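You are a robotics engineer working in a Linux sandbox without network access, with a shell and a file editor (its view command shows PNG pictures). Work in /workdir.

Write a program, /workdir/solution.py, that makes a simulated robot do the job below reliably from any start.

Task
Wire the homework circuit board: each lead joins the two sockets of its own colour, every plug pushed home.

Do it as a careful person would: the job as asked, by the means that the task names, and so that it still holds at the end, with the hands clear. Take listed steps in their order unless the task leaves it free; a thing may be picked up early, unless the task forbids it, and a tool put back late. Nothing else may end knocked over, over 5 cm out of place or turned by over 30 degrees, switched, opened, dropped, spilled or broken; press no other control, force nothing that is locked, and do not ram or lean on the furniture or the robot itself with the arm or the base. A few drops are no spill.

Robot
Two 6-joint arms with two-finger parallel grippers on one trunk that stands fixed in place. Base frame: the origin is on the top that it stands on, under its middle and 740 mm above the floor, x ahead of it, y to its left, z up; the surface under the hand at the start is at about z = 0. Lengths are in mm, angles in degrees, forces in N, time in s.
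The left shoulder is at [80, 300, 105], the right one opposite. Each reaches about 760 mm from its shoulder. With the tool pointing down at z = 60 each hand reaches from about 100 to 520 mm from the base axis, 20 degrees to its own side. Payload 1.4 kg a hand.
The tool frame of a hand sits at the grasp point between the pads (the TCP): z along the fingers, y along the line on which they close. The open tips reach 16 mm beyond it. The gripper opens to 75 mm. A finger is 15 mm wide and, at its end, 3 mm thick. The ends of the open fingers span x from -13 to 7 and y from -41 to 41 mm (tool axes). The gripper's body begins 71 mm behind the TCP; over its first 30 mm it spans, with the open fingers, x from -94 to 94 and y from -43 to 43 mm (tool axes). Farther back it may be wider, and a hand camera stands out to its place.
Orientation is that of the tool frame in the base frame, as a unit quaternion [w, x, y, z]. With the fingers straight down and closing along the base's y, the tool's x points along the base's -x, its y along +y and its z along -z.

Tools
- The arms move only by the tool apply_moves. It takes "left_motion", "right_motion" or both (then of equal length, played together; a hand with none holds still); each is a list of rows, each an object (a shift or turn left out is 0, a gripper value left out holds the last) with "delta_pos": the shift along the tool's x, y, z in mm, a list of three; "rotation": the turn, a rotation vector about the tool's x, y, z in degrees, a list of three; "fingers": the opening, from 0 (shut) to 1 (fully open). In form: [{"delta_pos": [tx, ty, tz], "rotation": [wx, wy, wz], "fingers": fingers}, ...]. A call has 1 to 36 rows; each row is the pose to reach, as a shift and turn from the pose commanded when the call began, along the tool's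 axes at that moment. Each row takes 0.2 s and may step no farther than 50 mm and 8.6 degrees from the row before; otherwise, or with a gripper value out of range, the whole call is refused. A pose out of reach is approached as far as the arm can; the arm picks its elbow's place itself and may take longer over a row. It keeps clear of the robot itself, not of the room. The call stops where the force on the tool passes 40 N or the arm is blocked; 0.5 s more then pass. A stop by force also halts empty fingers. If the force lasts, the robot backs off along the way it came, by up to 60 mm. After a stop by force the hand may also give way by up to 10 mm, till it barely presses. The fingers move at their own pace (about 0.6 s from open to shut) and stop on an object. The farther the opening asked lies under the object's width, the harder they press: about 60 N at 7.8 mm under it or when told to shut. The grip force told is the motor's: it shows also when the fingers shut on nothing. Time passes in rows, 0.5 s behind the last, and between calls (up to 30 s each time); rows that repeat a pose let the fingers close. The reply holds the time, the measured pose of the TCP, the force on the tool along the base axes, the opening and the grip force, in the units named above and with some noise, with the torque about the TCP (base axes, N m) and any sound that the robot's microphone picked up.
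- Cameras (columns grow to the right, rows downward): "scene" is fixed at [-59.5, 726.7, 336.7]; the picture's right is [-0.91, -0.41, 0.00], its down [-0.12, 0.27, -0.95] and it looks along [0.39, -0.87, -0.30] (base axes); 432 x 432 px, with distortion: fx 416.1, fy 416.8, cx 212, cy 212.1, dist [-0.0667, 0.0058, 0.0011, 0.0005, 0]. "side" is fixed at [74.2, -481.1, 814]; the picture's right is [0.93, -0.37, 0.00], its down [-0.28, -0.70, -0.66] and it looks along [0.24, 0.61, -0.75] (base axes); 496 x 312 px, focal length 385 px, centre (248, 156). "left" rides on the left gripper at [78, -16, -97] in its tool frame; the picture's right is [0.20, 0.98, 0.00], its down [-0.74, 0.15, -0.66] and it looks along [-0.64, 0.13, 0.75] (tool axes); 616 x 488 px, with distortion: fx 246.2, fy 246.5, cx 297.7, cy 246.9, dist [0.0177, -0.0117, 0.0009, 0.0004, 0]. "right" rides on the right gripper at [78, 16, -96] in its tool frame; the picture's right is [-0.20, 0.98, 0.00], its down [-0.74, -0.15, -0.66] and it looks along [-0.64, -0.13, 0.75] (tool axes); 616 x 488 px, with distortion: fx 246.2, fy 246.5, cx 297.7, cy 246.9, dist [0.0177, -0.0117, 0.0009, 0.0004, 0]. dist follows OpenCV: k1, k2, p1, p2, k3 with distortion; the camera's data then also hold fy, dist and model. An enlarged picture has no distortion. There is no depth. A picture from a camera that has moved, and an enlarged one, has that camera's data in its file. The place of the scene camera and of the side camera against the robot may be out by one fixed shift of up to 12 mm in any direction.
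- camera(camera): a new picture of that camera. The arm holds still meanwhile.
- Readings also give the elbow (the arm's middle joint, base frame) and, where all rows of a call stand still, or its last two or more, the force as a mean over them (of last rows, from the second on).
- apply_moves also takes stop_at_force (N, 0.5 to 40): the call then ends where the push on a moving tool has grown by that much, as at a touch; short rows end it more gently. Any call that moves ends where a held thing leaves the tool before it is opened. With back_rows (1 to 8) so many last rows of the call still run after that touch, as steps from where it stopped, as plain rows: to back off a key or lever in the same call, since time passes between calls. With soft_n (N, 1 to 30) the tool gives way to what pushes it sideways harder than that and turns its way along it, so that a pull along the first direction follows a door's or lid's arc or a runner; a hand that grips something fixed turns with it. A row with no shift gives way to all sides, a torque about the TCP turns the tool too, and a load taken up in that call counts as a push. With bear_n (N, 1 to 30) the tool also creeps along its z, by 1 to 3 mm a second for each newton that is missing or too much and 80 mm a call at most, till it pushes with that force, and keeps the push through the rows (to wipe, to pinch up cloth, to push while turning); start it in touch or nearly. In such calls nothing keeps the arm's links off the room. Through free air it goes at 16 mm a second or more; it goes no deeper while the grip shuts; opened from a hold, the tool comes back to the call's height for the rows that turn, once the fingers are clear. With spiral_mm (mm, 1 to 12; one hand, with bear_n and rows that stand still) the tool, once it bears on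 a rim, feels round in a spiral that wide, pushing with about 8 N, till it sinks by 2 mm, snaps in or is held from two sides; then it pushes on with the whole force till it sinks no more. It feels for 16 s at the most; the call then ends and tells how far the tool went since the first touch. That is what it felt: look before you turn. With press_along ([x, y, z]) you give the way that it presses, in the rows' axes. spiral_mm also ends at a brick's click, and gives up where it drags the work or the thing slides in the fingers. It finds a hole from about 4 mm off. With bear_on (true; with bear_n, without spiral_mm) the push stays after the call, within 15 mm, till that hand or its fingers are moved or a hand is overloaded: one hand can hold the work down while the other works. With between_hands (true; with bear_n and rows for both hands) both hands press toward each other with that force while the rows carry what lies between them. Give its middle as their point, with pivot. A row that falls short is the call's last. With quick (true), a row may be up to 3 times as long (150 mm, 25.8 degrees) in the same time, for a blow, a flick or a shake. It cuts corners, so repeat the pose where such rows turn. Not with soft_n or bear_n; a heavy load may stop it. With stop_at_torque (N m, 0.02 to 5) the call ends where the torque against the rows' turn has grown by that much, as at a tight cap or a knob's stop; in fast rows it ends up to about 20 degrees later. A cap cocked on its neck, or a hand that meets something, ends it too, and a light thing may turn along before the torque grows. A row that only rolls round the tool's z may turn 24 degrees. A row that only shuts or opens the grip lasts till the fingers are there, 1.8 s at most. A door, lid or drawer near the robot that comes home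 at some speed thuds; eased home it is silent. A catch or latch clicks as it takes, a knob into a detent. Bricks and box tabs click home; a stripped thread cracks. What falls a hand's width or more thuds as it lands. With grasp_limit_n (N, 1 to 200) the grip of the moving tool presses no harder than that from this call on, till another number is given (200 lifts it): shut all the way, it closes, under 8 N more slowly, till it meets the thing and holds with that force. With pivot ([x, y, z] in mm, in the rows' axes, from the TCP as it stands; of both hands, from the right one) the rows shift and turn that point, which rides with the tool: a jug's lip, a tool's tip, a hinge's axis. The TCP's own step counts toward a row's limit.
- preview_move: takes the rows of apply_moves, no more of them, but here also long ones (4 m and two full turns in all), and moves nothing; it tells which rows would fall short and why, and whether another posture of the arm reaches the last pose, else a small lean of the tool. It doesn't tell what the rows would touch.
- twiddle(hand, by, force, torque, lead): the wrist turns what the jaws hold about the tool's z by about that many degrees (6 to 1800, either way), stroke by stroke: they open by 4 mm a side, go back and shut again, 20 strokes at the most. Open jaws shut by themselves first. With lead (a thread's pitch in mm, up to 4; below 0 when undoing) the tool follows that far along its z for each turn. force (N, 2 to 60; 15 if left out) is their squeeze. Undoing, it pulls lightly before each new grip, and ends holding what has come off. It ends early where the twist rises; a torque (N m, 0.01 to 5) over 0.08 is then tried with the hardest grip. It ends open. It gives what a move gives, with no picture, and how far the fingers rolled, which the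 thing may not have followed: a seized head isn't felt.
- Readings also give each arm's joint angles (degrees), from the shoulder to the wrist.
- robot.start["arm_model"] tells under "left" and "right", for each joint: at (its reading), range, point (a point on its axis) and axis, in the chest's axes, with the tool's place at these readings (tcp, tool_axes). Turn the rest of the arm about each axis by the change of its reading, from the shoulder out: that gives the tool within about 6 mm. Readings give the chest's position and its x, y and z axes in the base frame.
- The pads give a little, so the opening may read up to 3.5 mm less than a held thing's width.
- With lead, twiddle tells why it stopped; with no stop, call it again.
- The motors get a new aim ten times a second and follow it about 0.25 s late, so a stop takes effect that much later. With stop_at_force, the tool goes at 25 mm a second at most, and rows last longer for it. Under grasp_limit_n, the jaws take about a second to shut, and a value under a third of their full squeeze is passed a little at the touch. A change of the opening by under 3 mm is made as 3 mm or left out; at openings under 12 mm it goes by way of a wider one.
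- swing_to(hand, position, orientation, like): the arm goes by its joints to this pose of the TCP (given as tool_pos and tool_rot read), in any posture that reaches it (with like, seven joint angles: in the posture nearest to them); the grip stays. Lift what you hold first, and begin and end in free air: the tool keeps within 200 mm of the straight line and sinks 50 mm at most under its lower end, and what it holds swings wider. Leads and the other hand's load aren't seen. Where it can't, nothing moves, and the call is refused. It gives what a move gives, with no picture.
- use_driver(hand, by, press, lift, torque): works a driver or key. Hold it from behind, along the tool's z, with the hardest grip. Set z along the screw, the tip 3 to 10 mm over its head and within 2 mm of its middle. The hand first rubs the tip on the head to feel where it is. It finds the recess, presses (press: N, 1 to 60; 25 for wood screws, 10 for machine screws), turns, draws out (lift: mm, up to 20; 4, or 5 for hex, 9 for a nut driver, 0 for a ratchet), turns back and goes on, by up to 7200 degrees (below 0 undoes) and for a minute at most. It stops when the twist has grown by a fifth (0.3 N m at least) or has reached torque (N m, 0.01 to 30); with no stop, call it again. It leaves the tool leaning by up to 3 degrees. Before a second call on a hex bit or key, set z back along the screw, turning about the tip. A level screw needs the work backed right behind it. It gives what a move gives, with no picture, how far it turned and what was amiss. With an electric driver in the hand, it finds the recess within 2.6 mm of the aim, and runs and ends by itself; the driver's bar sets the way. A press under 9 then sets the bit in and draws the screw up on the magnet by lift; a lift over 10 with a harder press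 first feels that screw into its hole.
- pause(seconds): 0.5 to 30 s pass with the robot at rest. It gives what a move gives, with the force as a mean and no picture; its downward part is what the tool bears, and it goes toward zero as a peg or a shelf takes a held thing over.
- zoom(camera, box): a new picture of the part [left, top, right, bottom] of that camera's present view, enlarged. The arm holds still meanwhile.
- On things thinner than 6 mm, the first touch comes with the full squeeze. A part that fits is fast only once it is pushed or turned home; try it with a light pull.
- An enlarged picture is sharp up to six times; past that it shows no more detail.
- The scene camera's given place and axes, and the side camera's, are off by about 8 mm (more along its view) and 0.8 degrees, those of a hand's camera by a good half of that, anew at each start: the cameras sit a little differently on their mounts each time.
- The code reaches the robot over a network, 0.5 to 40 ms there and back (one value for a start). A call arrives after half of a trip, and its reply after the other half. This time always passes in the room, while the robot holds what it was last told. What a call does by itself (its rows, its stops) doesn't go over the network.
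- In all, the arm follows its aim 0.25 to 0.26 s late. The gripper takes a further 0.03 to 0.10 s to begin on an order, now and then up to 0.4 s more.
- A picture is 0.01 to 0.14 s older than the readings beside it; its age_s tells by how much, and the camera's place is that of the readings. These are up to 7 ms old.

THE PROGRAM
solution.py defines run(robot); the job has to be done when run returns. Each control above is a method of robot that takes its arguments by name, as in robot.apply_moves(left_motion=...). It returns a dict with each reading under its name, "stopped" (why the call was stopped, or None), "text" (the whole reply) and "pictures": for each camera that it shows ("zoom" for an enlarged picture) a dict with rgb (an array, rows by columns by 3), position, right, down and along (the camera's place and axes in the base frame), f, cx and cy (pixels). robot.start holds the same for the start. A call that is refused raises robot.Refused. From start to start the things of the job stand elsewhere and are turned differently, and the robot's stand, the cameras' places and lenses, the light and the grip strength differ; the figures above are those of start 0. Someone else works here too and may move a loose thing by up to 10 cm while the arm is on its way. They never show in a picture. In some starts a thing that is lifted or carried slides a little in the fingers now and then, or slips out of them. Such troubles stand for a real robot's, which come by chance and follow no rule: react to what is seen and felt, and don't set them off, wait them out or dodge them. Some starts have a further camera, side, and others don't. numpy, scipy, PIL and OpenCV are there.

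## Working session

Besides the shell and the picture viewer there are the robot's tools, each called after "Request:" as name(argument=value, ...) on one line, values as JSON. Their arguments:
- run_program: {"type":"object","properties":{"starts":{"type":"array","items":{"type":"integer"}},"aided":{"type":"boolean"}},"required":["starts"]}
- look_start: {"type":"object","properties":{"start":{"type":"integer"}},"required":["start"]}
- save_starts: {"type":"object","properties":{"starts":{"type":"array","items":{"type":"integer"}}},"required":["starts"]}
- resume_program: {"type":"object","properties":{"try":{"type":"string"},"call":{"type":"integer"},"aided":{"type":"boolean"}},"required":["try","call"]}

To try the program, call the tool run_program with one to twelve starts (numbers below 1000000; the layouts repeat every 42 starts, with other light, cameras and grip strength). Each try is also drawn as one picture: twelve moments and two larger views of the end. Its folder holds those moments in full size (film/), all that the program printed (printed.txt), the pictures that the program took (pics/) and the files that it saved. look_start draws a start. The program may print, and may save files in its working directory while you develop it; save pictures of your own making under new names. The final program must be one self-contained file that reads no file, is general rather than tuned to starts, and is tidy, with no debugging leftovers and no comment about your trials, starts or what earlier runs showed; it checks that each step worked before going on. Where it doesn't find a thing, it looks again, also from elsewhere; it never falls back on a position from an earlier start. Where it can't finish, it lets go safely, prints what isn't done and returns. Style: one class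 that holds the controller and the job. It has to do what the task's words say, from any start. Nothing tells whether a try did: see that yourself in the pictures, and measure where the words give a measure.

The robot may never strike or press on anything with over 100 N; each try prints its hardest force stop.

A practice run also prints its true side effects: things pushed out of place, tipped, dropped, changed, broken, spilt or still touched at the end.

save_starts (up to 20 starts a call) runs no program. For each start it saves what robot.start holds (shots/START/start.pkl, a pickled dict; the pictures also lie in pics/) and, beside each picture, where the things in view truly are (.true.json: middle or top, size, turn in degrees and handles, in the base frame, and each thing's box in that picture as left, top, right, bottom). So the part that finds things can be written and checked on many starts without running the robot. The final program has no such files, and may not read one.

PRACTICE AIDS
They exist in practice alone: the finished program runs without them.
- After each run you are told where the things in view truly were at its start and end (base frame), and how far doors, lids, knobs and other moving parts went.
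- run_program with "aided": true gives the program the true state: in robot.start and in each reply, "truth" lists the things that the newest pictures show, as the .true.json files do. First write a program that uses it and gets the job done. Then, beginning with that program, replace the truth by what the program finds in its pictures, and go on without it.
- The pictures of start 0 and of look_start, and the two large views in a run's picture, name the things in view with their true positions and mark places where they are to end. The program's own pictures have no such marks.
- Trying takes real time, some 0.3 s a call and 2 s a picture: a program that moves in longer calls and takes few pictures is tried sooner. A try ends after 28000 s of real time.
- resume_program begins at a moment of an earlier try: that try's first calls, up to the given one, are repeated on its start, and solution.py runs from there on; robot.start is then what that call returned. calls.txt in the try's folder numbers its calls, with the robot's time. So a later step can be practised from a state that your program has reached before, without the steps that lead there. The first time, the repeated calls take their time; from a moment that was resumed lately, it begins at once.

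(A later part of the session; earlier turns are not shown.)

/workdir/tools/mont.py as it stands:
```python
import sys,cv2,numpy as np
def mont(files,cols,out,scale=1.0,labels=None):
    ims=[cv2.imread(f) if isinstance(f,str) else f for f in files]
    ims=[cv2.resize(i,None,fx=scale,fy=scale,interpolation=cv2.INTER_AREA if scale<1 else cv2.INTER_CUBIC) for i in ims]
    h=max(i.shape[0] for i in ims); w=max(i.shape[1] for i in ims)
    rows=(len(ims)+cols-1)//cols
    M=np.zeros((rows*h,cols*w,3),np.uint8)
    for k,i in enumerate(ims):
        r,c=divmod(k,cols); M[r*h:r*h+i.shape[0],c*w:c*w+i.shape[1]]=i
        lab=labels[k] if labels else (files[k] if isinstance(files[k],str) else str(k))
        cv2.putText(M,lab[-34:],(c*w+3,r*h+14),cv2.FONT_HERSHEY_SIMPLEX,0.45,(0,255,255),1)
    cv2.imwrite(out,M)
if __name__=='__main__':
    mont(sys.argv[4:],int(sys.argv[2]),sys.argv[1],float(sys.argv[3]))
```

View /workdir/viz/a.png

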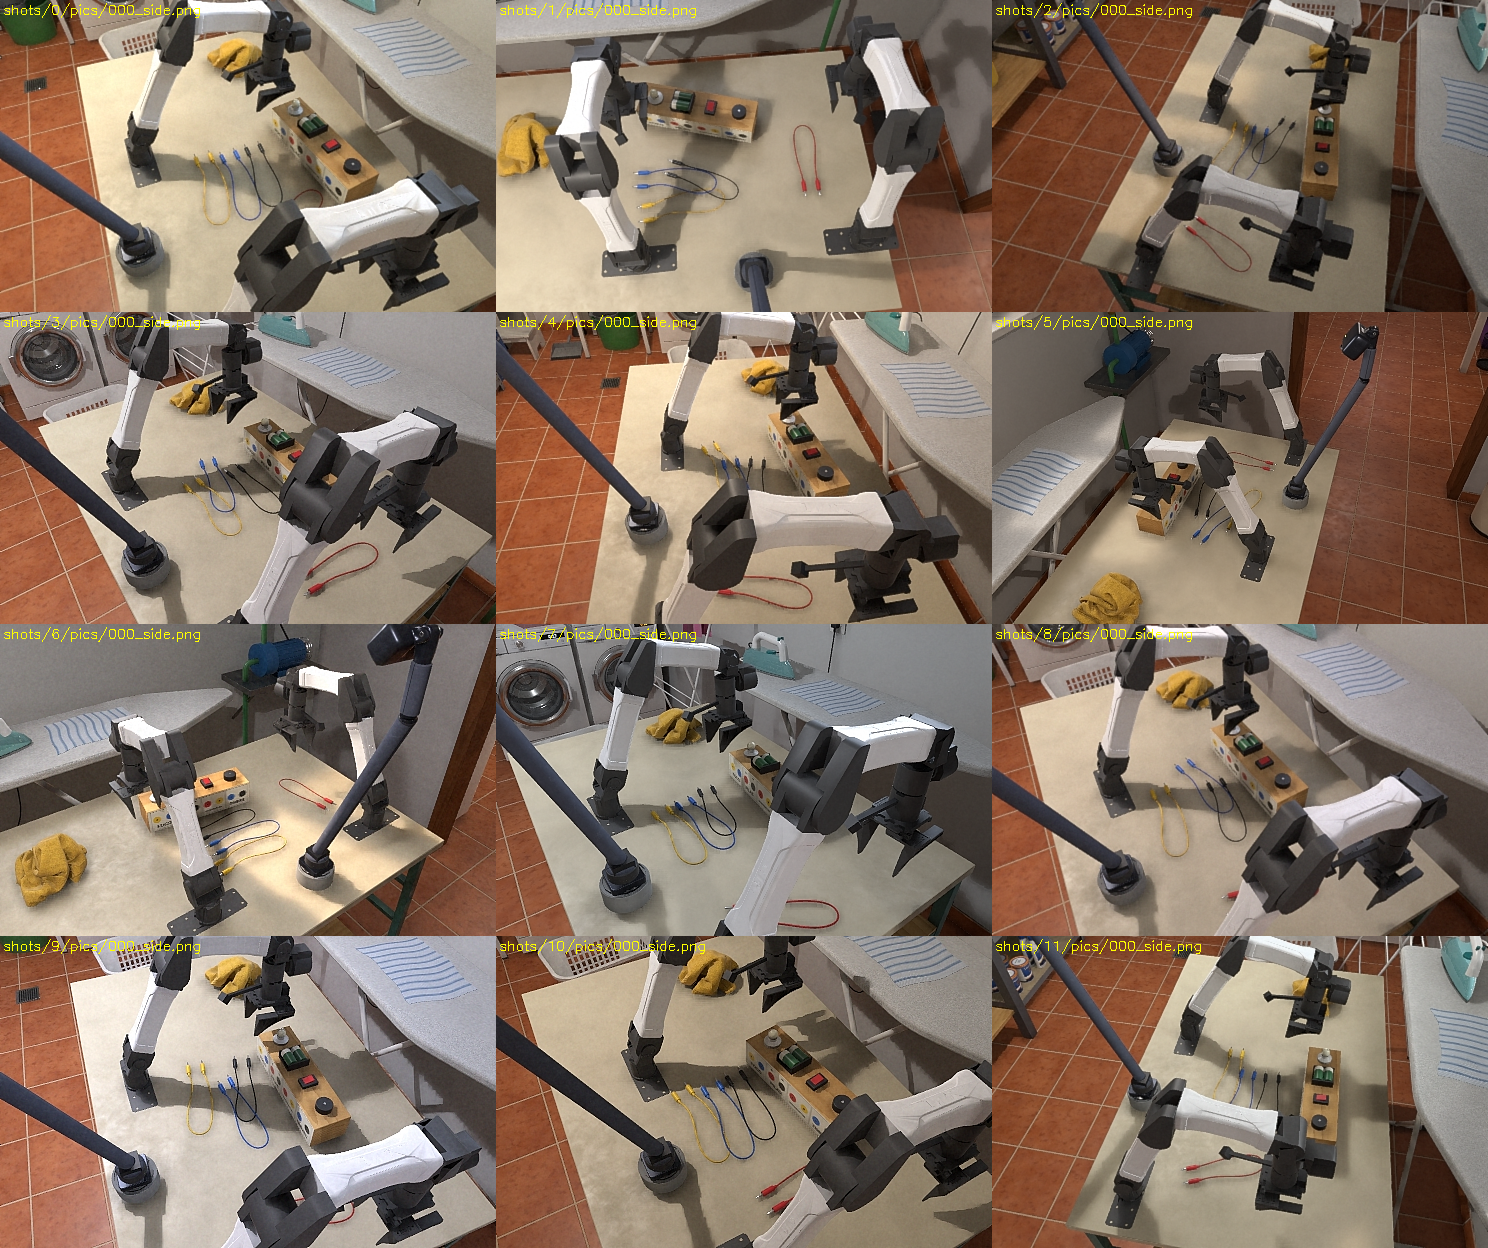

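View /workdir/viz/b.png

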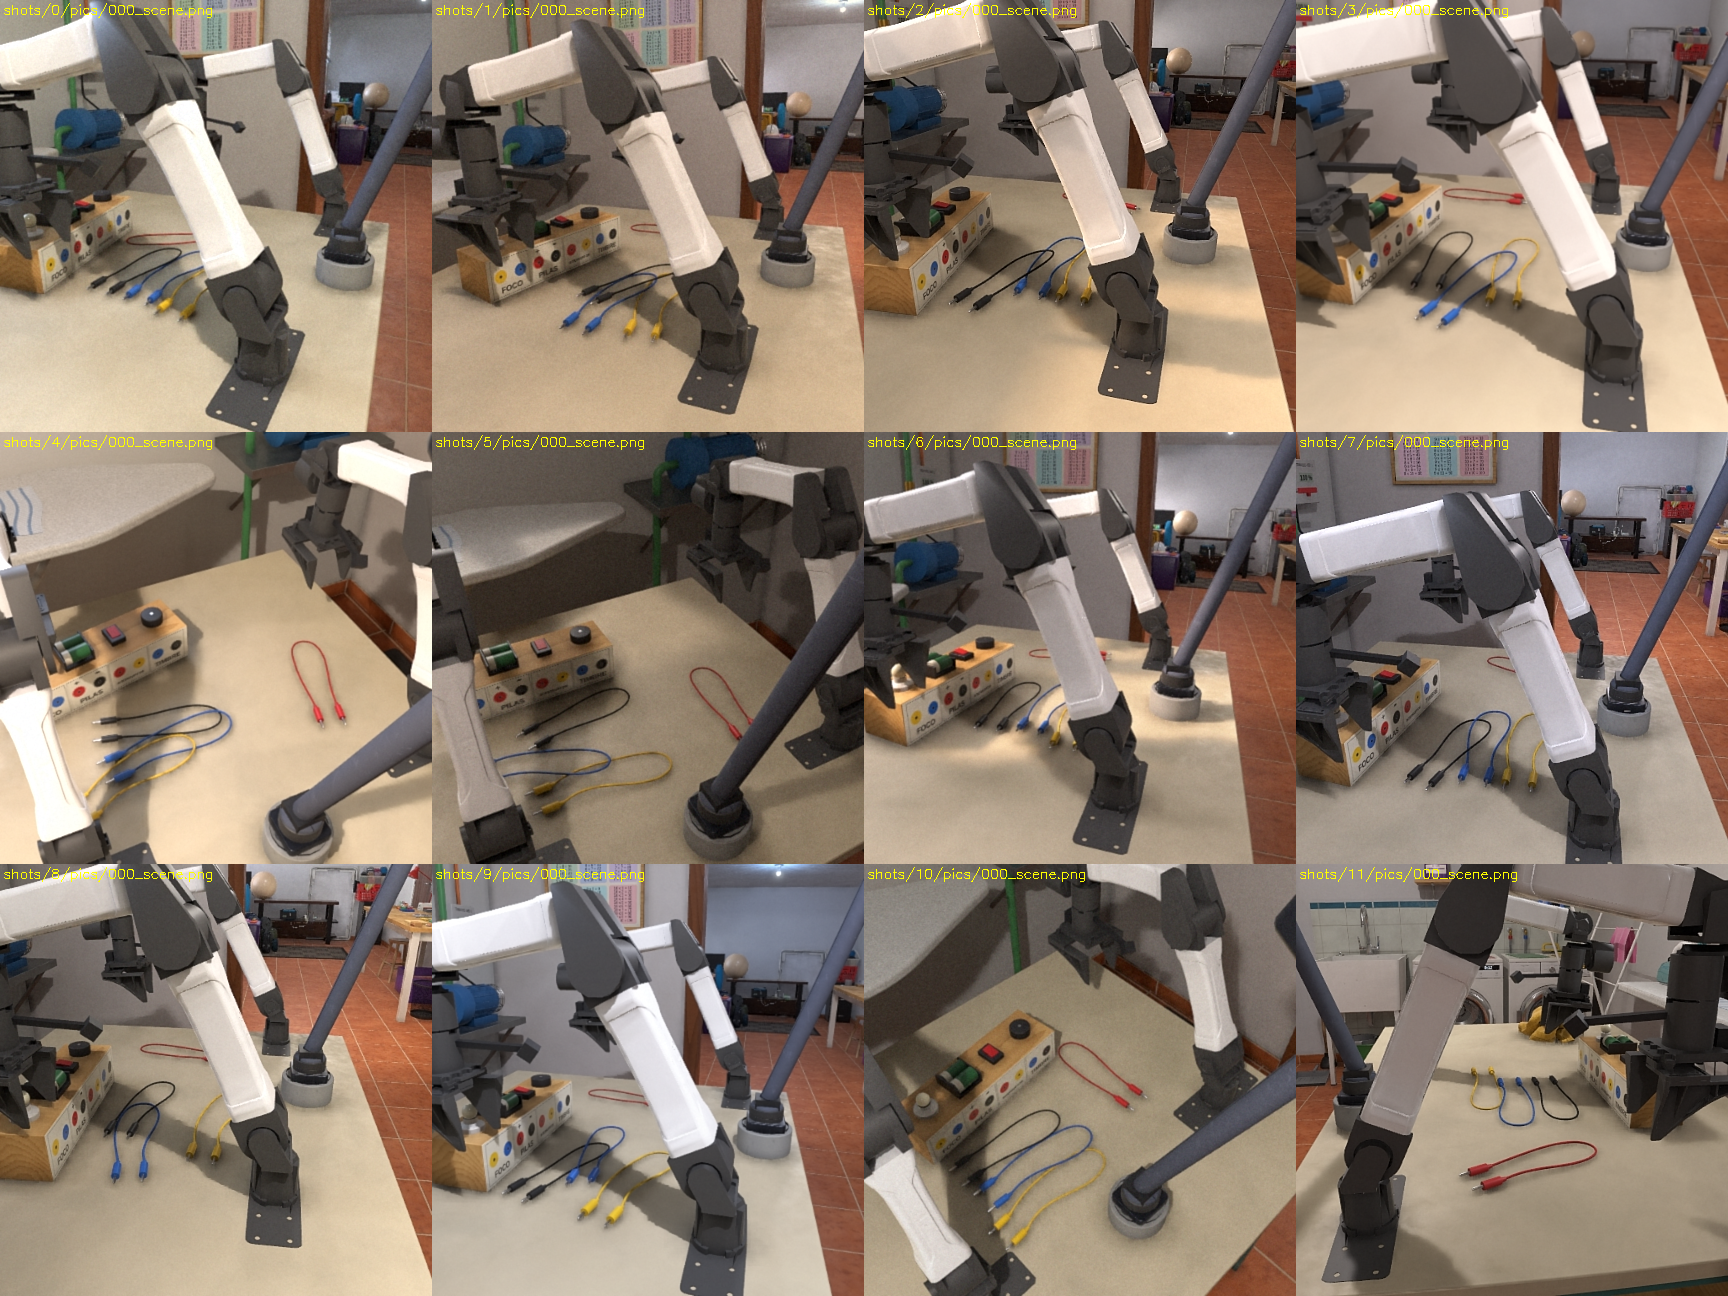

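```bash
cd /workdir; cat > tools/kin.py <<'E'
import numpy as np
from scipy.spatial.transform import Rotation as Rot
def rv(v): return Rot.from_rotvec(np.radians(v)).as_matrix()
def q2R(q): return Rot.from_quat([q[1],q[2],q[3],q[0]]).as_matrix()
def R2q(R):
    q=Rot.from_matrix(R).as_quat(); return [float(q[3]),float(q[0]),float(q[1]),float(q[2])]
R0=np.diag([-1.,1,-1])
def toolR(yaw,tilt=0,roll=0):
    # heading (tool -x) yaw, fingers leaning toward heading by tilt, roll about heading
    return rv([0,0,yaw])@rv([roll,0,0])@rv([0,-tilt,0])@R0
class Arm:
    def __init__(s,m,chest):
        k=[0,1,3,4,5,6]
        s.at=np.array(m['at'])[k]; s.rng=np.array(m['range'])[k]
        s.pt=np.array(m['point'])[k]+chest; s.ax=np.array(m['axis'])[k]
        s.ax/=np.linalg.norm(s.ax,axis=1)[:,None]
        s.tcp=np.array(m['tcp'])+chest
        u,_,vt=np.linalg.svd(np.array(m['tool_axes']).T); s.R=u@vt
    def fk(s,q,full=False):
        R=np.eye(3); t=np.zeros(3); P=[];A=[]
        for i in range(6):
            P.append(R@s.pt[i]+t); A.append(R@s.ax[i])
            Ri=rv(s.ax[i]*(q[i]-s.at[i]))
            t=t+R@(s.pt[i]-Ri@s.pt[i]); R=R@Ri
        if full: return R@s.tcp+t,R@s.R,np.array(P),np.array(A)
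        return R@s.tcp+t,R@s.R
    def ik(s,p,R,q0=None,lim=True):
        q=np.array(s.at if q0 is None else q0,float)
        for it in range(80):
            pp,RR,P,A=s.fk(q,True)
            e=np.r_[p-pp,200*Rot.from_matrix(R@RR.T).as_rotvec()]
            if np.linalg.norm(e)<0.05: break
            J=np.vstack([np.cross(A,pp-P).T,200*A.T])
            dq=np.degrees(np.linalg.solve(J.T@J+25*np.eye(6),J.T@e))
            dq*=min(1,20/np.abs(dq).max())
            q=q+dq
            if lim: q=np.clip(q,s.rng[:,0],s.rng[:,1])
        return q,np.linalg.norm(e)
E
cat > /tmp/t.py <<'E'
import sys; sys.path.insert(0,'/workdir/tools')
from kin import *
import pickle
np.set_printoptions(precision=1,suppress=True)
d=pickle.load(open('/workdir/shots/0/start.pkl','rb'))
arms={h:Arm(d['arm_model'][h],np.array(d['chest position'])) for h in ('left','right')}
for h in arms:
  for p in [(150,212),(200,231),(271,212),(386,210),(300,290),(340,150),(200,112)]:
    for yaw in (90,-90):
      for tilt in (0,20):
        q,e=arms[h].ik(np.array([*p,8.]),toolR(yaw,tilt),lim=False)
        print(h,p,yaw,tilt,q,round(e,1))
print('insert')
for h in arms:
  for p in [(430,280),(430,150),(430,0),(430,-100),(330,-100),(330,200),(470,-60)]:
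      for tilt in (0,20):
        q,e=arms[h].ik(np.array([p[0]-20,p[1],55.]),toolR(0,tilt),lim=False)
        print(h,p,tilt,q,round(e,1))
E
python3 /tmp/t.py
```

```text
left (150, 212) 90 0 [ 26.1 -38.4 156.7  61.7  90.  116.1] 0.0
left (150, 212) 90 20 [ 49.1 -21.  148.3  68.1 102.9 140.8] 0.0
left (150, 212) -90 0 [ 55.7 -19.8 148.2  51.6  90.  -34.3] 0.0
left (150, 212) -90 20 [ 38.9 -39.  156.2  49.9  74.6 -49.4] 0.0
left (200, 231) 90 0 [ 10.2 -24.9 151.   53.9  90.  100.2] 0.0
left (200, 231) 90 20 [ 31.2 -15.6 144.5  61.8 107.  122.8] 0.0
left (200, 231) -90 0 [ 38.9 -14.4 144.6  49.8  90.  -51.1] 0.0
left (200, 231) -90 20 [ 21.  -25.9 150.5  48.   71.4 -67.8] 0.0
left (271, 212) 90 0 [ 11.8  -5.8 137.8  48.   90.  101.8] 0.0
left (271, 212) 90 20 [ 26.2   0.6 130.6  57.9 107.9 117.6] 0.0
left (271, 212) -90 0 [ 32.1   1.6 130.7  47.7  90.  -57.9] 0.0
left (271, 212) -90 20 [ 19.   -6.6 137.3  42.5  71.1 -69.9] 0.0
left (386, 210) 90 0 [  8.1  17.9 111.2  50.9  90.   98.1] 0.0
left (386, 210) 90 20 [ 18.   21.8 104.6  60.  109.  109. ] 0.0
left (386, 210) -90 0 [ 22.4  22.5 104.7  52.8  90.  -67.6] 0.0
left (386, 210) -90 20 [ 12.9  17.3 110.7  47.3  70.5 -76.3] 0.0
left (300, 290) 90 0 [ -8.    0.2 132.2  47.7  90.   81.9] 0.0
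left (300, 290) 90 20 [  6.1  -0.  131.1  51.2 109.9  96.5] 0.0
left (300, 290) -90 0 [ 12.7   1.  131.3  47.7  90.  -77.3] 0.0
left (300, 290) -90 20 [ -1.3  -0.8 131.8  49.4  70.  -91.4] 0.0
left (340, 150) 90 0 [ 20.8  12.  118.9  49.1  90.  110.8] 0.0
left (340, 150) 90 20 [ 30.6  19.4 108.1  63.  107.1 122.2] 0.0
left (340, 150) -90 0 [ 34.7  20.2 108.   51.8  90.  -55.3] 0.0
left (340, 150) -90 20 [ 25.7  11.5 118.4  41.1  72.  -62.9] 0.0
left (200, 112) 90 0 [ 45.9  -9.3 140.7  48.6  90.  135.9] 0.0
left (200, 112) 90 20 [ 55.5   5.5 126.1  65.2 101.2 147.2] 0.0
left (200, 112) -90 0 [ 58.9   6.3 125.7  48.1  90.  -31.1] 0.0
left (200, 112) -90 20 [ 51.   -9.2 140.1  33.3  77.6 -37.3] 0.0
right (150, 212) 90 0 [80.8 81.7  0.1 97.1 90.  -9.2] 42.5
right (150, 212) 90 20 [79.7 52.  56.  52.3 86.5 -9.7] 0.0
right (150, 212) -90 0 [ 79.1  51.   58.   71.   90.  169.1] 0.0
right (150, 212) -90 20 [ 80.3  72.   19.6 107.1  93.3 170.9] 42.2
right (200, 231) 90 0 [ 76.3  68.4  28.5  81.1  90.  -13.8] 66.9
right (200, 231) 90 20 [ 74.8  65.1  31.1  64.4  84.9 -14.3] 0.0
right (200, 231) -90 0 [ 74.   63.   35.3  81.6  90.  164. ] 0.0
right (200, 231) -90 20 [ 75.6  80.5   3.6 113.8  94.9 166.4] 66.6
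right (271, 212) 90 0 [ 69.3  76.4  11.8  88.5  90.1 -21. ] 68.2
right (271, 212) 90 20 [ 67.   73.8  13.8  73.9  82.3 -21.8] 0.2
right (271, 212) -90 0 [ 65.7  68.1  25.5  86.4  90.  155.7] 0.0
right (271, 212) -90 20 [ 68.2  66.9  31.1  97.6  97.3 159.2] 63.6
right (386, 210) 90 0 [ 59.6  68.   30.9  76.3  90.1 -30.9] 106.2
right (386, 210) 90 20 [ 56.6  80.8   2.3  78.8  79.2 -31.7] 49.7
right (386, 210) -90 0 [ 55.   77.9   8.4  92.4  90.  145.2] 48.8
right (386, 210) -90 20 [ 58.1  83.1   0.2 110.9 100.4 149.4] 110.5
right (300, 290) 90 0 [ 69.3  83.    2.   91.6  90.  -20.7] 145.6
right (300, 290) 90 20 [ 67.4  75.7  14.2  64.   82.5 -20.9] 58.5
right (300, 290) -90 0 [ 66.3  72.6  20.6  84.9  90.  156.4] 72.9
right (300, 290) -90 20 [ 68.3  78.4  10.6 104.3  97.3 159.1] 138.2
right (340, 150) 90 0 [ 60.5  81.    1.8  96.1  90.  -29.6] 47.2
right (340, 150) 90 20 [ 57.2  57.6  45.3  60.   79.3 -31.2] 0.0
right (340, 150) -90 0 [ 55.4  56.7  47.4  75.9  90.  145.4] 0.0
right (340, 150) -90 20 [ 59.   70.1  23.6 102.6 100.2 150.4] 45.9
right (200, 112) 90 0 [ 72.9  51.2  57.6  71.2  90.  -17.1] 0.0
right (200, 112) 90 20 [ 70.6  31.4  91.1  38.6  83.5 -18.3] 0.0
right (200, 112) -90 0 [ 69.2  30.9  92.2  57.   90.  159.2] 0.0
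right (200, 112) -90 20 [ 71.9  50.2  59.2  89.7  96.1 162.9] 0.0
insert
left (430, 280) 0 [ 2.9 28.4 84.8 66.7 90.   2.9] 0.0
left (430, 280) 20 [  3.4  10.3 109.3  40.4  91.2   3.2] 0.0
left (430, 150) 0 [20.9 34.8 75.  70.2 90.  20.8] 0.0
left (430, 150) 20 [ 24.2  17.3 100.4  44.   98.   22.9] 0.0
left (430, 0) 0 [37.3 60.9 28.7 90.4 90.  37.3] 0.0
left (430, 0) 20 [ 41.9  36.9  71.1  56.9 103.2  40.1] 0.0
left (430, -100) 0 [45.4 67.2 20.2 91.3 89.9 45.6] 56.1
left (430, -100) 20 [ 50.1  70.   10.   86.7 105.2  48.3] 6.1
left (330, -100) 0 [53.7 61.9 26.6 91.4 90.  53.7] 0.0
left (330, -100) 20 [ 59.6  42.4  61.6  65.6 107.2  58. ] 0.0
left (330, 200) 0 [ 18.8  10.5 109.2  60.3  90.   18.8] 0.0
left (330, 200) 20 [ 23.1  -6.7 126.7  41.5  97.7  21.8] 0.0
left (470, -60) 0 [39.6 69.5 14.2 90.9 89.8 40.2] 47.1
left (470, -60) 20 [ 43.9  67.1  15.8  82.2 103.7  42.1] 1.1
right (430, 280) 0 [55.7 71.5 18.4 85.  89.8 56.5] 174.8
right (430, 280) 20 [ 59.9  63.   33.1  59.8 107.   56.3] 105.9
right (430, 150) 0 [48.7 68.8 19.2 89.8 89.9 49.1] 87.4
right (430, 150) 20 [ 53.4  77.4  -2.1  90.9 105.9  51.4] 38.7
right (430, 0) 0 [37.3 60.9 28.7 90.4 90.  37.3] 0.0
right (430, 0) 20 [ 41.9  36.9  71.1  56.9 103.2  40.1] 0.0
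right (430, -100) 0 [26.9 40.1 66.4 73.6 90.  26.9] 0.0
right (430, -100) 20 [ 30.9  22.4  93.2  47.  100.1  29.3] 0.0
right (330, -100) 0 [34.2 19.9 97.1 63.  90.  34.2] 0.0
right (330, -100) 20 [ 40.4   5.7 114.2  44.6 102.8  38.7] 0.0
right (330, 200) 0 [ 59.5  77.3   0.7 100.2  89.9  59.8] 69.8
right (330, 200) 20 [ 64.8  68.1  16.3  85.3 108.   63.2] 38.1
right (470, -60) 0 [28.9 61.5 27.5 91.  90.  28.9] 0.0
right (470, -60) 20 [ 32.6  35.1  74.   53.8 100.6  31. ] 0.0
```

```bash
cd /workdir; cat > solution.py <<'E'
import numpy as np, pickle, os, sys
from scipy.spatial.transform import Rotation as Rot
def rv(v): return Rot.from_rotvec(np.radians(v)).as_matrix()
def q2R(q): return Rot.from_quat([q[1],q[2],q[3],q[0]]).as_matrix()
def R2q(R):
    q=Rot.from_matrix(R).as_quat(); return [float(q[3]),float(q[0]),float(q[1]),float(q[2])]
R0=np.diag([-1.,1,-1])
def toolR(yaw,tilt=0,roll=0):
    return rv([0,0,yaw])@rv([roll,0,0])@rv([0,-tilt,0])@R0
def run(robot):
    print(os.getcwd(), os.listdir('.'), os.path.exists('/workdir/tools'), dir(robot))
    log=[]
    def show(r):
        print(r['text']); print(list(r.keys()), list(r.get('pictures',{}))); print(); log.append(r); return r
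    print(robot.start.get('truth'))
    r=show(robot.apply_moves(left_motion=[{'delta_pos':[10*k,0,-25*k]} for k in (1,2,3,4)],right_motion=[{'delta_pos':[10*k,0,-25*k]} for k in (1,2,3,4)]))
    r=show(robot.swing_to(hand='left',position=[260,150,200],orientation=R2q(toolR(0,-15))))
    r=show(robot.camera(camera='left'))
    r=show(robot.swing_to(hand='left',position=[340,115,80],orientation=R2q(toolR(0,20))))
    r=show(robot.camera(camera='left'))
    r=show(robot.zoom(camera='left',box=[200,100,400,260]))
    r=show(robot.swing_to(hand='left',position=[290,150,60],orientation=R2q(toolR(0,0))))
    r=show(robot.camera(camera='left'))
    r=show(robot.zoom(camera='left',box=[280,60,480,220]))
    r=show(robot.apply_moves(left_motion=[{'fingers':0.16}]*3))
    r=show(robot.camera(camera='left'))
    r=show(robot.camera(camera='side'))
    print(r.get('truth'))
    pickle.dump(log,open('log.pkl','wb'))
E
```

```text
(no output)
```

Request:
run_program(starts=[0], aided=true)

```text
start 0: the program crashed; ended at 1 s after 2 calls; force stops 0; side effects: none; picture: runs/003_start0/film.png
truly, at the start (base frame, mm): yellow test lead middle [212.0, 104.0, 6.0]; yellow banana plug middle [201.0, 231.0, 6.0], turned -1.0 degrees; yellow banana plug middle [242.0, 230.0, 6.0], turned -1.0 degrees; blue test lead middle [286.0, 86.0, 4.0]; blue banana plug middle [271.0, 212.0, 6.0], turned 0.0 degrees; blue banana plug middle [312.0, 212.0, 6.0], turned 0.0 degrees; red test lead middle [391.0, -26.0, 4.0]; black test lead middle [352.0, 93.0, 4.0]; black banana plug middle [346.0, 212.0, 6.0], turned -3.0 degrees; black banana plug middle [386.0, 210.0, 6.0], turned -3.0 degrees; homework circuit board middle [520.0, 115.0, 62.0], turned -82.0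 degrees; yellow fish t-shirt middle [476.0, 628.0, 32.0], its own corners (two of the hem, then the upper outer ends) [[458.0, 619.0, 21.0], [479.0, 613.0, 1.0], [495.0, 688.0, 1.0], [500.0, 523.0, 8.0]], the middle of its top edge [538.0, 624.0, 1.0], 19% lying open
truly, at the end (base frame, mm): yellow test lead middle [212.0, 104.0, 6.0]; yellow banana plug middle [201.0, 231.0, 6.0], turned -1.0 degrees; yellow banana plug middle [242.0, 230.0, 6.0], turned -1.0 degrees; blue test lead middle [286.0, 86.0, 4.0]; blue banana plug middle [271.0, 212.0, 6.0], turned 0.0 degrees; blue banana plug middle [312.0, 212.0, 6.0], turned 0.0 degrees; red test lead middle [391.0, -26.0, 4.0]; black test lead middle [352.0, 93.0, 4.0]; black banana plug middle [346.0, 212.0, 6.0], turned -3.0 degrees; black banana plug middle [386.0, 210.0, 6.0], turned -3.0 degrees; homework circuit board middle [520.0, 115.0, 62.0], turned -82.0 degrees; yellow fish t-shirt middle [476.0, 628.0, 32.0], its own corners (two of the hem, then the upper outer ends) [[458.0, 619.0, 21.0], [479.0, 613.0, 1.0], [495.0, 688.0, 1.0], [500.0, 523.0, 8.0]], the middle of its top edge [538.0, 624.0, 1.0], 19% lying open
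0, 1.0], [500.0, 523.0, 8.0]], 'lies_open': 0.19, 'neck': [538.0, 624.0, 1.0]}]
time_s: 0.9
left_tool_pos: [385.7, 296.0, 153.4]
left_tool_rot: [-0.003, 0.002, 1.0, -0.002]
left_ft_force: [5.8, 1.3, 1.5]
left_ft_torque: [-0.01, -0.11, -0.07]
left_width: 75.1
left_finger_force: 0.0
left_joint angles: [0.6, 23.0, 0.0, 70.4, 87.0, 89.8, 0.4]
left_elbow: [182.8, 298.8, 348.0]
left hand out of reach, approached as far as the arm can: row 2 (row 2: joint 4 at its end (1 is at the shoulder); short by 8.0 mm and 0.0 degrees)
right_tool_pos: [388.2, -295.4, 148.6]
right_tool_rot: [-0.016, -0.002, 1.0, 0.005]
right_ft_force: [1.0, 0.2, 1.0]
right_ft_torque: [0.04, 0.01, 0.02]
right_width: 75.1
right_finger_force: 0.1
right_joint angles: [0.4, 24.9, 0.0, 69.1, 87.8, 89.4, 0.2]
right_elbow: [190.9, -299.0, 345.0]
right hand out of reach, approached as far as the arm can: row 2 (row 2: joint 4 at its end (1 is at the shoulder); short by 27.0 mm and 0.0 degrees)
left joints allow a turn about the tool's z of: [120.0, -120.0]
right joints allow a turn about the tool's z of: [120.0, -120.0]
chest position: [-0.0, 0.1, 104.9]
chest axes: [[1.0, 0.0, 0.0], [0.0, 1.0, 0.0], [0.0, 0.0, 1.0]]
['stopped', 'text', 'time_s', 'left_tool_pos', 'left_tool_rot', 'left_ft_force', 'left_ft_torque', 'left_width', 'left_finger_force', 'left_joint angles', 'left_elbow', 'left hand out of reach, approached as far as the arm can', 'right_tool_pos', 'right_tool_rot', 'right_ft_force', 'right_ft_torque', 'right_width', 'right_finger_force', 'right_joint angles', 'right_elbow', 'right hand out of reach, approached as far as the arm can', "left joints allow a turn about the tool's z of", "right joints allow a turn about the tool's z of", 'chest position', 'chest axes', 'truth', 'pictures'] []

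Traceback (most recent call last):
  File "solution.py", line 17, in run
    r=show(robot.swing_to(hand='left',position=[260,150,200],orientation=R2q(toolR(0,-15))))
           ~~~~~~~~~~~~~~^^^^^^^^^^^^^^^^^^^^^^^^^^^^^^^^^^^^^^^^^^^^^^^^^^^^^^^^^^^^^^^^^^
Refused: it found no way there; nothing moved
```

```bash
cd /workdir; ls runs/003_start0; head -c 600 runs/003_start0/printed.txt; echo; cat runs/003_start0/calls.txt; cat > /tmp/t.py <<'E'
import sys; sys.path.insert(0,'/workdir/tools')
from kin import *
import pickle
np.set_printoptions(precision=1,suppress=True)
d=pickle.load(open('/workdir/shots/0/start.pkl','rb'))
arms={h:Arm(d['arm_model'][h],np.array(d['chest position'])) for h in ('left','right')}
for tilt in (0,10,20,30,40):
  print('tilt',tilt)
  for r in (100,150,200,250,300,350,400,450,500,550):
    ok=[z for z in range(0,420,10) if arms['left'].ik(np.array([60+r,300,z]),toolR(0,tilt))[1]<0.5]
    print(r,(ok[0],ok[-1]) if ok else None)
E
python3 /tmp/t.py
```

```text
calls.txt
film
film.png
pics
printed.txt
solution.py
/workdir/runs/003_start0 ['.link', 'solution.py', 'printed.txt', 'pics'] True ['Refused', '__class__', '__copy__', '__deepcopy__', '__delattr__', '__dict__', '__dir__', '__doc__', '__eq__', '__firstlineno__', '__format__', '__ge__', '__getattr__', '__getattribute__', '__getstate__', '__gt__', '__hash__', '__init__', '__init_subclass__', '__le__', '__lt__', '__module__', '__ne__', '__new__', '__reduce__', '__reduce_ex__', '__repr__', '__setattr__', '__sizeof__', '__static_attributes__', '__str__', '__subclasshook__', '__weakref__', '_answer', '_n', 'start']
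[{'name': 'yellow test lead', 'centre
1 0.9 s apply_moves
tilt 0
100 (0, 150)
150 (0, 170)
200 (0, 170)
250 (0, 170)
300 (0, 160)
350 (0, 140)
400 (0, 110)
450 (0, 50)
500 None
550 None
tilt 10
100 (0, 160)
150 (0, 190)
200 (0, 210)
250 (0, 210)
300 (0, 210)
350 (0, 190)
400 (0, 170)
450 (0, 120)
500 (0, 40)
550 None
tilt 20
100 (0, 190)
150 (0, 220)
200 (0, 250)
250 (0, 250)
300 (0, 250)
350 (0, 250)
400 (0, 220)
450 (0, 190)
500 (0, 130)
550 (0, 30)
tilt 30
100 (0, 220)
150 (0, 260)
200 (0, 290)
250 (0, 300)
300 (0, 300)
350 (0, 300)
400 (0, 280)
450 (0, 250)
500 (0, 200)
550 (0, 130)
tilt 40
100 (20, 260)
150 (0, 310)
200 (0, 330)
250 (0, 350)
300 (0, 350)
350 (0, 340)
400 (0, 330)
450 (0, 300)
500 (0, 260)
550 (0, 200)
```

```bash
cd /workdir; cat > solution.py <<'E'
import numpy as np, pickle, os, sys
sys.path.insert(0,'/workdir/tools')
from kin import *
def run(robot):
    log=[]
    def show(r):
        print(r['text']); print(list(r.get('pictures',{}))); print(); log.append(r); return r
    r=show(robot.apply_moves(left_motion=[{'delta_pos':[10*k,0,-8*k]} for k in (1,2,3,4)]))
    r=show(robot.swing_to(hand='left',position=[260,150,160],orientation=R2q(toolR(0,0))))
    r=show(robot.camera(camera='left'))
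    r=show(robot.swing_to(hand='left',position=[340,115,80],orientation=R2q(toolR(0,20))))
    r=show(robot.camera(camera='left'))
    r=show(robot.zoom(camera='left',box=[200,100,400,260]))
    r=show(robot.swing_to(hand='left',position=[400,150,60],orientation=R2q(toolR(8,15))))
    r=show(robot.camera(camera='left'))
    r=show(robot.zoom(camera='left',box=[230,120,380,240]))
    r=show(robot.swing_to(hand='left',position=[330,200,60],orientation=R2q(toolR(80,0))))
    r=show(robot.camera(camera='left'))
    r=show(robot.zoom(camera='left',box=[200,60,400,220]))
    r=show(robot.apply_moves(left_motion=[{'fingers':0.16}]*3))
    r=show(robot.camera(camera='left'))
    r=show(robot.camera(camera='side'))
    print(r.get('truth'))
    pickle.dump(log,open('log.pkl','wb'))
E
```

```text
(no output)
```

Request:
run_program(starts=[0], aided=true)

```text
start 0: the program ran to its end; ended at 7 s after 15 calls; force stops 0; side effects: none; picture: runs/004_start0/film.png
truly, at the start (base frame, mm): yellow test lead middle [212.0, 104.0, 6.0]; yellow banana plug middle [201.0, 231.0, 6.0], turned -1.0 degrees; yellow banana plug middle [242.0, 230.0, 6.0], turned -1.0 degrees; blue test lead middle [286.0, 86.0, 4.0]; blue banana plug middle [271.0, 212.0, 6.0], turned 0.0 degrees; blue banana plug middle [312.0, 212.0, 6.0], turned 0.0 degrees; red test lead middle [391.0, -26.0, 4.0]; black test lead middle [352.0, 93.0, 4.0]; black banana plug middle [346.0, 212.0, 6.0], turned -3.0 degrees; black banana plug middle [386.0, 210.0, 6.0], turned -3.0 degrees; homework circuit board middle [520.0, 115.0, 62.0], turned -82.0 degrees; yellow fish t-shirt middle [476.0, 628.0, 32.0], its own corners (two of the hem, then the upper outer ends) [[458.0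, 619.0, 21.0], [479.0, 613.0, 1.0], [495.0, 688.0, 1.0], [500.0, 523.0, 8.0]], the middle of its top edge [538.0, 624.0, 1.0], 19% lying open
truly, at the end (base frame, mm): yellow test lead middle [212.0, 104.0, 6.0]; yellow banana plug middle [201.0, 231.0, 6.0], turned -1.0 degrees; yellow banana plug middle [242.0, 230.0, 6.0], turned -1.0 degrees; blue test lead middle [286.0, 86.0, 4.0]; blue banana plug middle [271.0, 212.0, 6.0], turned 0.0 degrees; blue banana plug middle [312.0, 212.0, 6.0], turned 0.0 degrees; red test lead middle [391.0, -26.0, 4.0]; red banana plug middle [300.0, -99.0, 6.0], turned 122.0 degrees; red banana plug middle [279.0, -64.0, 6.0], turned 122.0 degrees; black test lead middle [352.0, 93.0, 4.0]; black banana plug middle [346.0, 212.0, 6.0], turned -3.0 degrees; black banana plug middle [386.0, 210.0, 6.0], turned -3.0 degrees; homework circuit board middle [520.0, 115.0, 62.0], turned -82.0 degrees; yellow fish t-shirt middle [476.0, 628.0, 32.0], its own corners (two of the hem, then the upper outer ends) [[458.0, 619.0, 21.0], [479.0, 613.0, 1.0], [495.0, 688.0, 1.0], [500.0, 523.0, 8.0]], the middle of its top edge [538.0, 624.0, 1.0], 19% lying open
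]
right_tool_rot: [-0.014, -0.002, 1.0, 0.005]
right_ft_force: [1.6, -0.2, -0.2]
right_mean force: [0.15, 0.09, 0.2]
right_ft_torque: [-0.01, -0.01, 0.0]
right_width: 75.1
right_finger_force: 0.0
right_joint angles: [0.4, 26.4, 0.0, 72.2, 83.0, 89.4, 0.2]
right_elbow: [196.8, -299.0, 341.9]
left joints allow a turn about the tool's z of: [220.0, -20.0]
chest position: [-0.0, 0.1, 104.9]
chest axes: [[1.0, 0.0, 0.0], [0.0, 1.0, 0.0], [0.0, 0.0, 1.0]]
[]

taken
['left']

taken
['side']

[{'name': 'yellow test lead', 'centre': [212.0, 104.0, 6.0], 'corners': [[212.0, 16.0, 2.0], [242.0, 206.0, 6.0], [200.0, 208.0, 6.0], [177.0, 24.0, 2.0]], 'top_z': 11.0}, {'name': 'yellow banana plug', 'centre': [201.0, 231.0, 6.0], 'size': [12.0, 12.0, 52.0], 'yaw': -1.0, 'tilt': 90, 'foot_top_z': [-2.0, 15.0]}, {'name': 'yellow banana plug', 'centre': [242.0, 230.0, 6.0], 'size': [12.0, 12.0, 52.0], 'yaw': -1.0, 'tilt': 90, 'foot_top_z': [-3.0, 15.0]}, {'name': 'blue test lead', 'centre': [286.0, 86.0, 4.0], 'corners': [[290.0, 0.0, 2.0], [312.0, 188.0, 6.0], [271.0, 188.0, 6.0], [256.0, 6.0, 2.0]], 'top_z': 8.0}, {'name': 'blue banana plug', 'centre': [271.0, 212.0, 6.0], 'size': [12.0, 12.0, 52.0], 'yaw': 0.0, 'tilt': 90, 'foot_top_z': [-3.0, 15.0]}, {'name': 'blue banana plug', 'centre': [312.0, 212.0, 6.0], 'size': [12.0, 12.0, 52.0], 'yaw': 0.0, 'tilt': 90, 'foot_top_z': [-2.0, 15.0]}, {'name': 'red test lead', 'centre': [391.0, -26.0, 4.0], 'corners': [[320.0, -87.0, 6.0], [466.0, -10.0, 2.0], [450.0, 22.0, 2.0], [299.0, -51.0, 6.0]], 'top_z': 8.0}, {'name': 'black test lead', 'centre': [352.0, 93.0, 4.0], 'corners': [[360.0, 16.0, 2.0], [385.0, 186.0, 6.0], [344.0, 189.0, 6.0], [322.0, 22.0, 5.0]], 'top_z': 6.0}, {'name': 'black banana plug', 'centre': [346.0, 212.0, 6.0], 'size':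 [12.0, 12.0, 52.0], 'yaw': -3.0, 'tilt': 90, 'foot_top_z': [-2.0, 15.0]}, {'name': 'black banana plug', 'centre': [386.0, 210.0, 6.0], 'size': [12.0, 12.0, 52.0], 'yaw': -3.0, 'tilt': 90, 'foot_top_z': [-2.0, 15.0]}, {'name': 'homework circuit board', 'centre': [520.0, 115.0, 62.0], 'size': [340.0, 100.0, 124.0], 'yaw': -82.0, 'tilt': 0, 'foot_top_z': [0.0, 124.0]}, {'name': 'yellow fish t-shirt', 'centre': [476.0, 628.0, 32.0], 'corners': [[523.0, 530.0, 11.0], [574.0, 684.0, 7.0], [386.0, 708.0, 3.0], [399.0, 576.0, 3.0]], 'top_z': 103.0, 'own_corners': [[458.0, 619.0, 21.0], [479.0, 613.0, 1.0], [495.0, 688.0, 1.0], [500.0, 523.0, 8.0]], 'lies_open': 0.19, 'neck': [538.0, 624.0, 1.0]}]
```

```bash
cd /workdir; grep -v '^right\|^chest' runs/004_start0/printed.txt | cut -c1-200 | head -120; ls runs/004_start0/pics runs/004_start0/film; python3 tools/mont.py viz/a.png 3 1 runs/004_start0/pics/*.png
```

```text
time_s: 1.4
left_tool_pos: [360.7, 297.5, 145.9]
left_tool_rot: [-0.009, 0.0, 1.0, -0.001]
left_ft_force: [2.6, 0.2, -0.1]
left_ft_torque: [-0.01, 0.01, 0.01]
left_width: 75.1
left_finger_force: 0.0
left_joint angles: [0.3, 17.3, 0.0, 80.0, 83.7, 89.8, 0.4]
left_elbow: [159.1, 298.8, 357.0]
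left joints allow a turn about the tool's z of: [120.0, -120.0]
[]

time_s: 2.4
left_tool_pos: [260.7, 148.8, 159.6]
left_tool_rot: [-0.002, -0.001, 1.0, -0.002]
left_ft_force: [3.0, -1.4, 2.0]
left_ft_torque: [-0.05, 0.02, -0.05]
left_width: 75.1
left_finger_force: 0.2
left_joint angles: [31.6, 3.8, 0.0, 92.9, 83.3, 89.7, 31.7]
left_elbow: [92.0, 280.2, 368.0]
[]

taken
['left']

time_s: 3.3
left_tool_pos: [341.9, 115.6, 81.4]
left_tool_rot: [0.175, -0.004, 0.984, -0.003]
left_ft_force: [0.2, -0.7, 2.1]
left_ft_torque: [0.02, 0.06, 0.02]
left_width: 75.1
left_finger_force: 0.0
left_joint angles: [34.6, 7.2, 0.0, 106.5, 49.4, 101.1, 33.4]
left_elbow: [103.9, 269.9, 367.1]
[]

taken
['left']

3.06 times; it has an f, cx and cy of its own
['zoom']

time_s: 4.2
left_tool_pos: [399.9, 149.7, 61.6]
left_tool_rot: [0.133, -0.069, 0.989, 0.008]
left_ft_force: [-4.4, 1.7, -2.0]
left_ft_torque: [0.03, -0.05, 0.03]
left_width: 75.1
left_finger_force: 0.1
left_joint angles: [23.9, 19.0, 0.0, 96.0, 51.8, 97.9, 31.0]
left_elbow: [156.9, 257.2, 355.1]
[]

taken
['left']

4.08 times; it has an f, cx and cy of its own
['zoom']

time_s: 5.3
left_tool_pos: [330.3, 200.4, 59.4]
left_tool_rot: [0.0, -0.642, 0.767, 0.001]
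left_ft_force: [-3.3, 0.4, -1.7]
left_ft_torque: [0.04, -0.04, -0.05]
left_width: 75.1
left_finger_force: 0.1
left_joint angles: [11.5, 4.7, 0.0, 114.9, 60.6, 90.1, 91.4]
left_elbow: [101.0, 292.0, 368.1]
[]

taken
['left']

3.06 times; it has an f, cx and cy of its own
['zoom']

time_s: 6.8
left_tool_pos: [329.7, 199.9, 59.8]
left_tool_rot: [0.0, -0.643, 0.766, -0.001]
left_ft_force: [0.8, 0.5, -0.2]
left_mean force: [0.19, 0.05, -0.06]
left_ft_torque: [0.04, -0.01, 0.03]
left_width: 11.9
left_finger_force: 0.1
left_joint angles: [11.5, 4.3, 0.0, 115.2, 60.4, 89.9, 91.6]
left_elbow: [99.0, 291.9, 368.0]
left joints allow a turn about the tool's z of: [220.0, -20.0]
[]

taken
['left']

taken
['side']

[{'name': 'yellow test lead', 'centre': [212.0, 104.0, 6.0], 'corners': [[212.0, 16.0, 2.0], [242.0, 206.0, 6.0], [200.0, 208.0, 6.0], [177.0, 24.0, 2.0]], 'top_z': 11.0}, {'name': 'yellow banana plug
runs/004_start0/film:
00_0s.png
01_0s.png
02_0s.png
03_5s.png
04_5s.png
05_5s.png
06_5s.png
07_5s.png
08_5s.png
09_7s.png
10_7s.png
11_7s.png

runs/004_start0/pics:
000_left.json
000_left.png
000_right.json
000_right.png
000_scene.json
000_scene.png
000_side.json
000_side.png
003_left.json
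003_left.png
005_left.json
005_left.png
006_zoom.json
006_zoom.png
008_left.json
008_left.png
009_zoom.json
009_zoom.png
012_left.json
012_left.png
013_zoom.json
013_zoom.png
015_left.json
015_left.png
016_side.json
016_side.png
```

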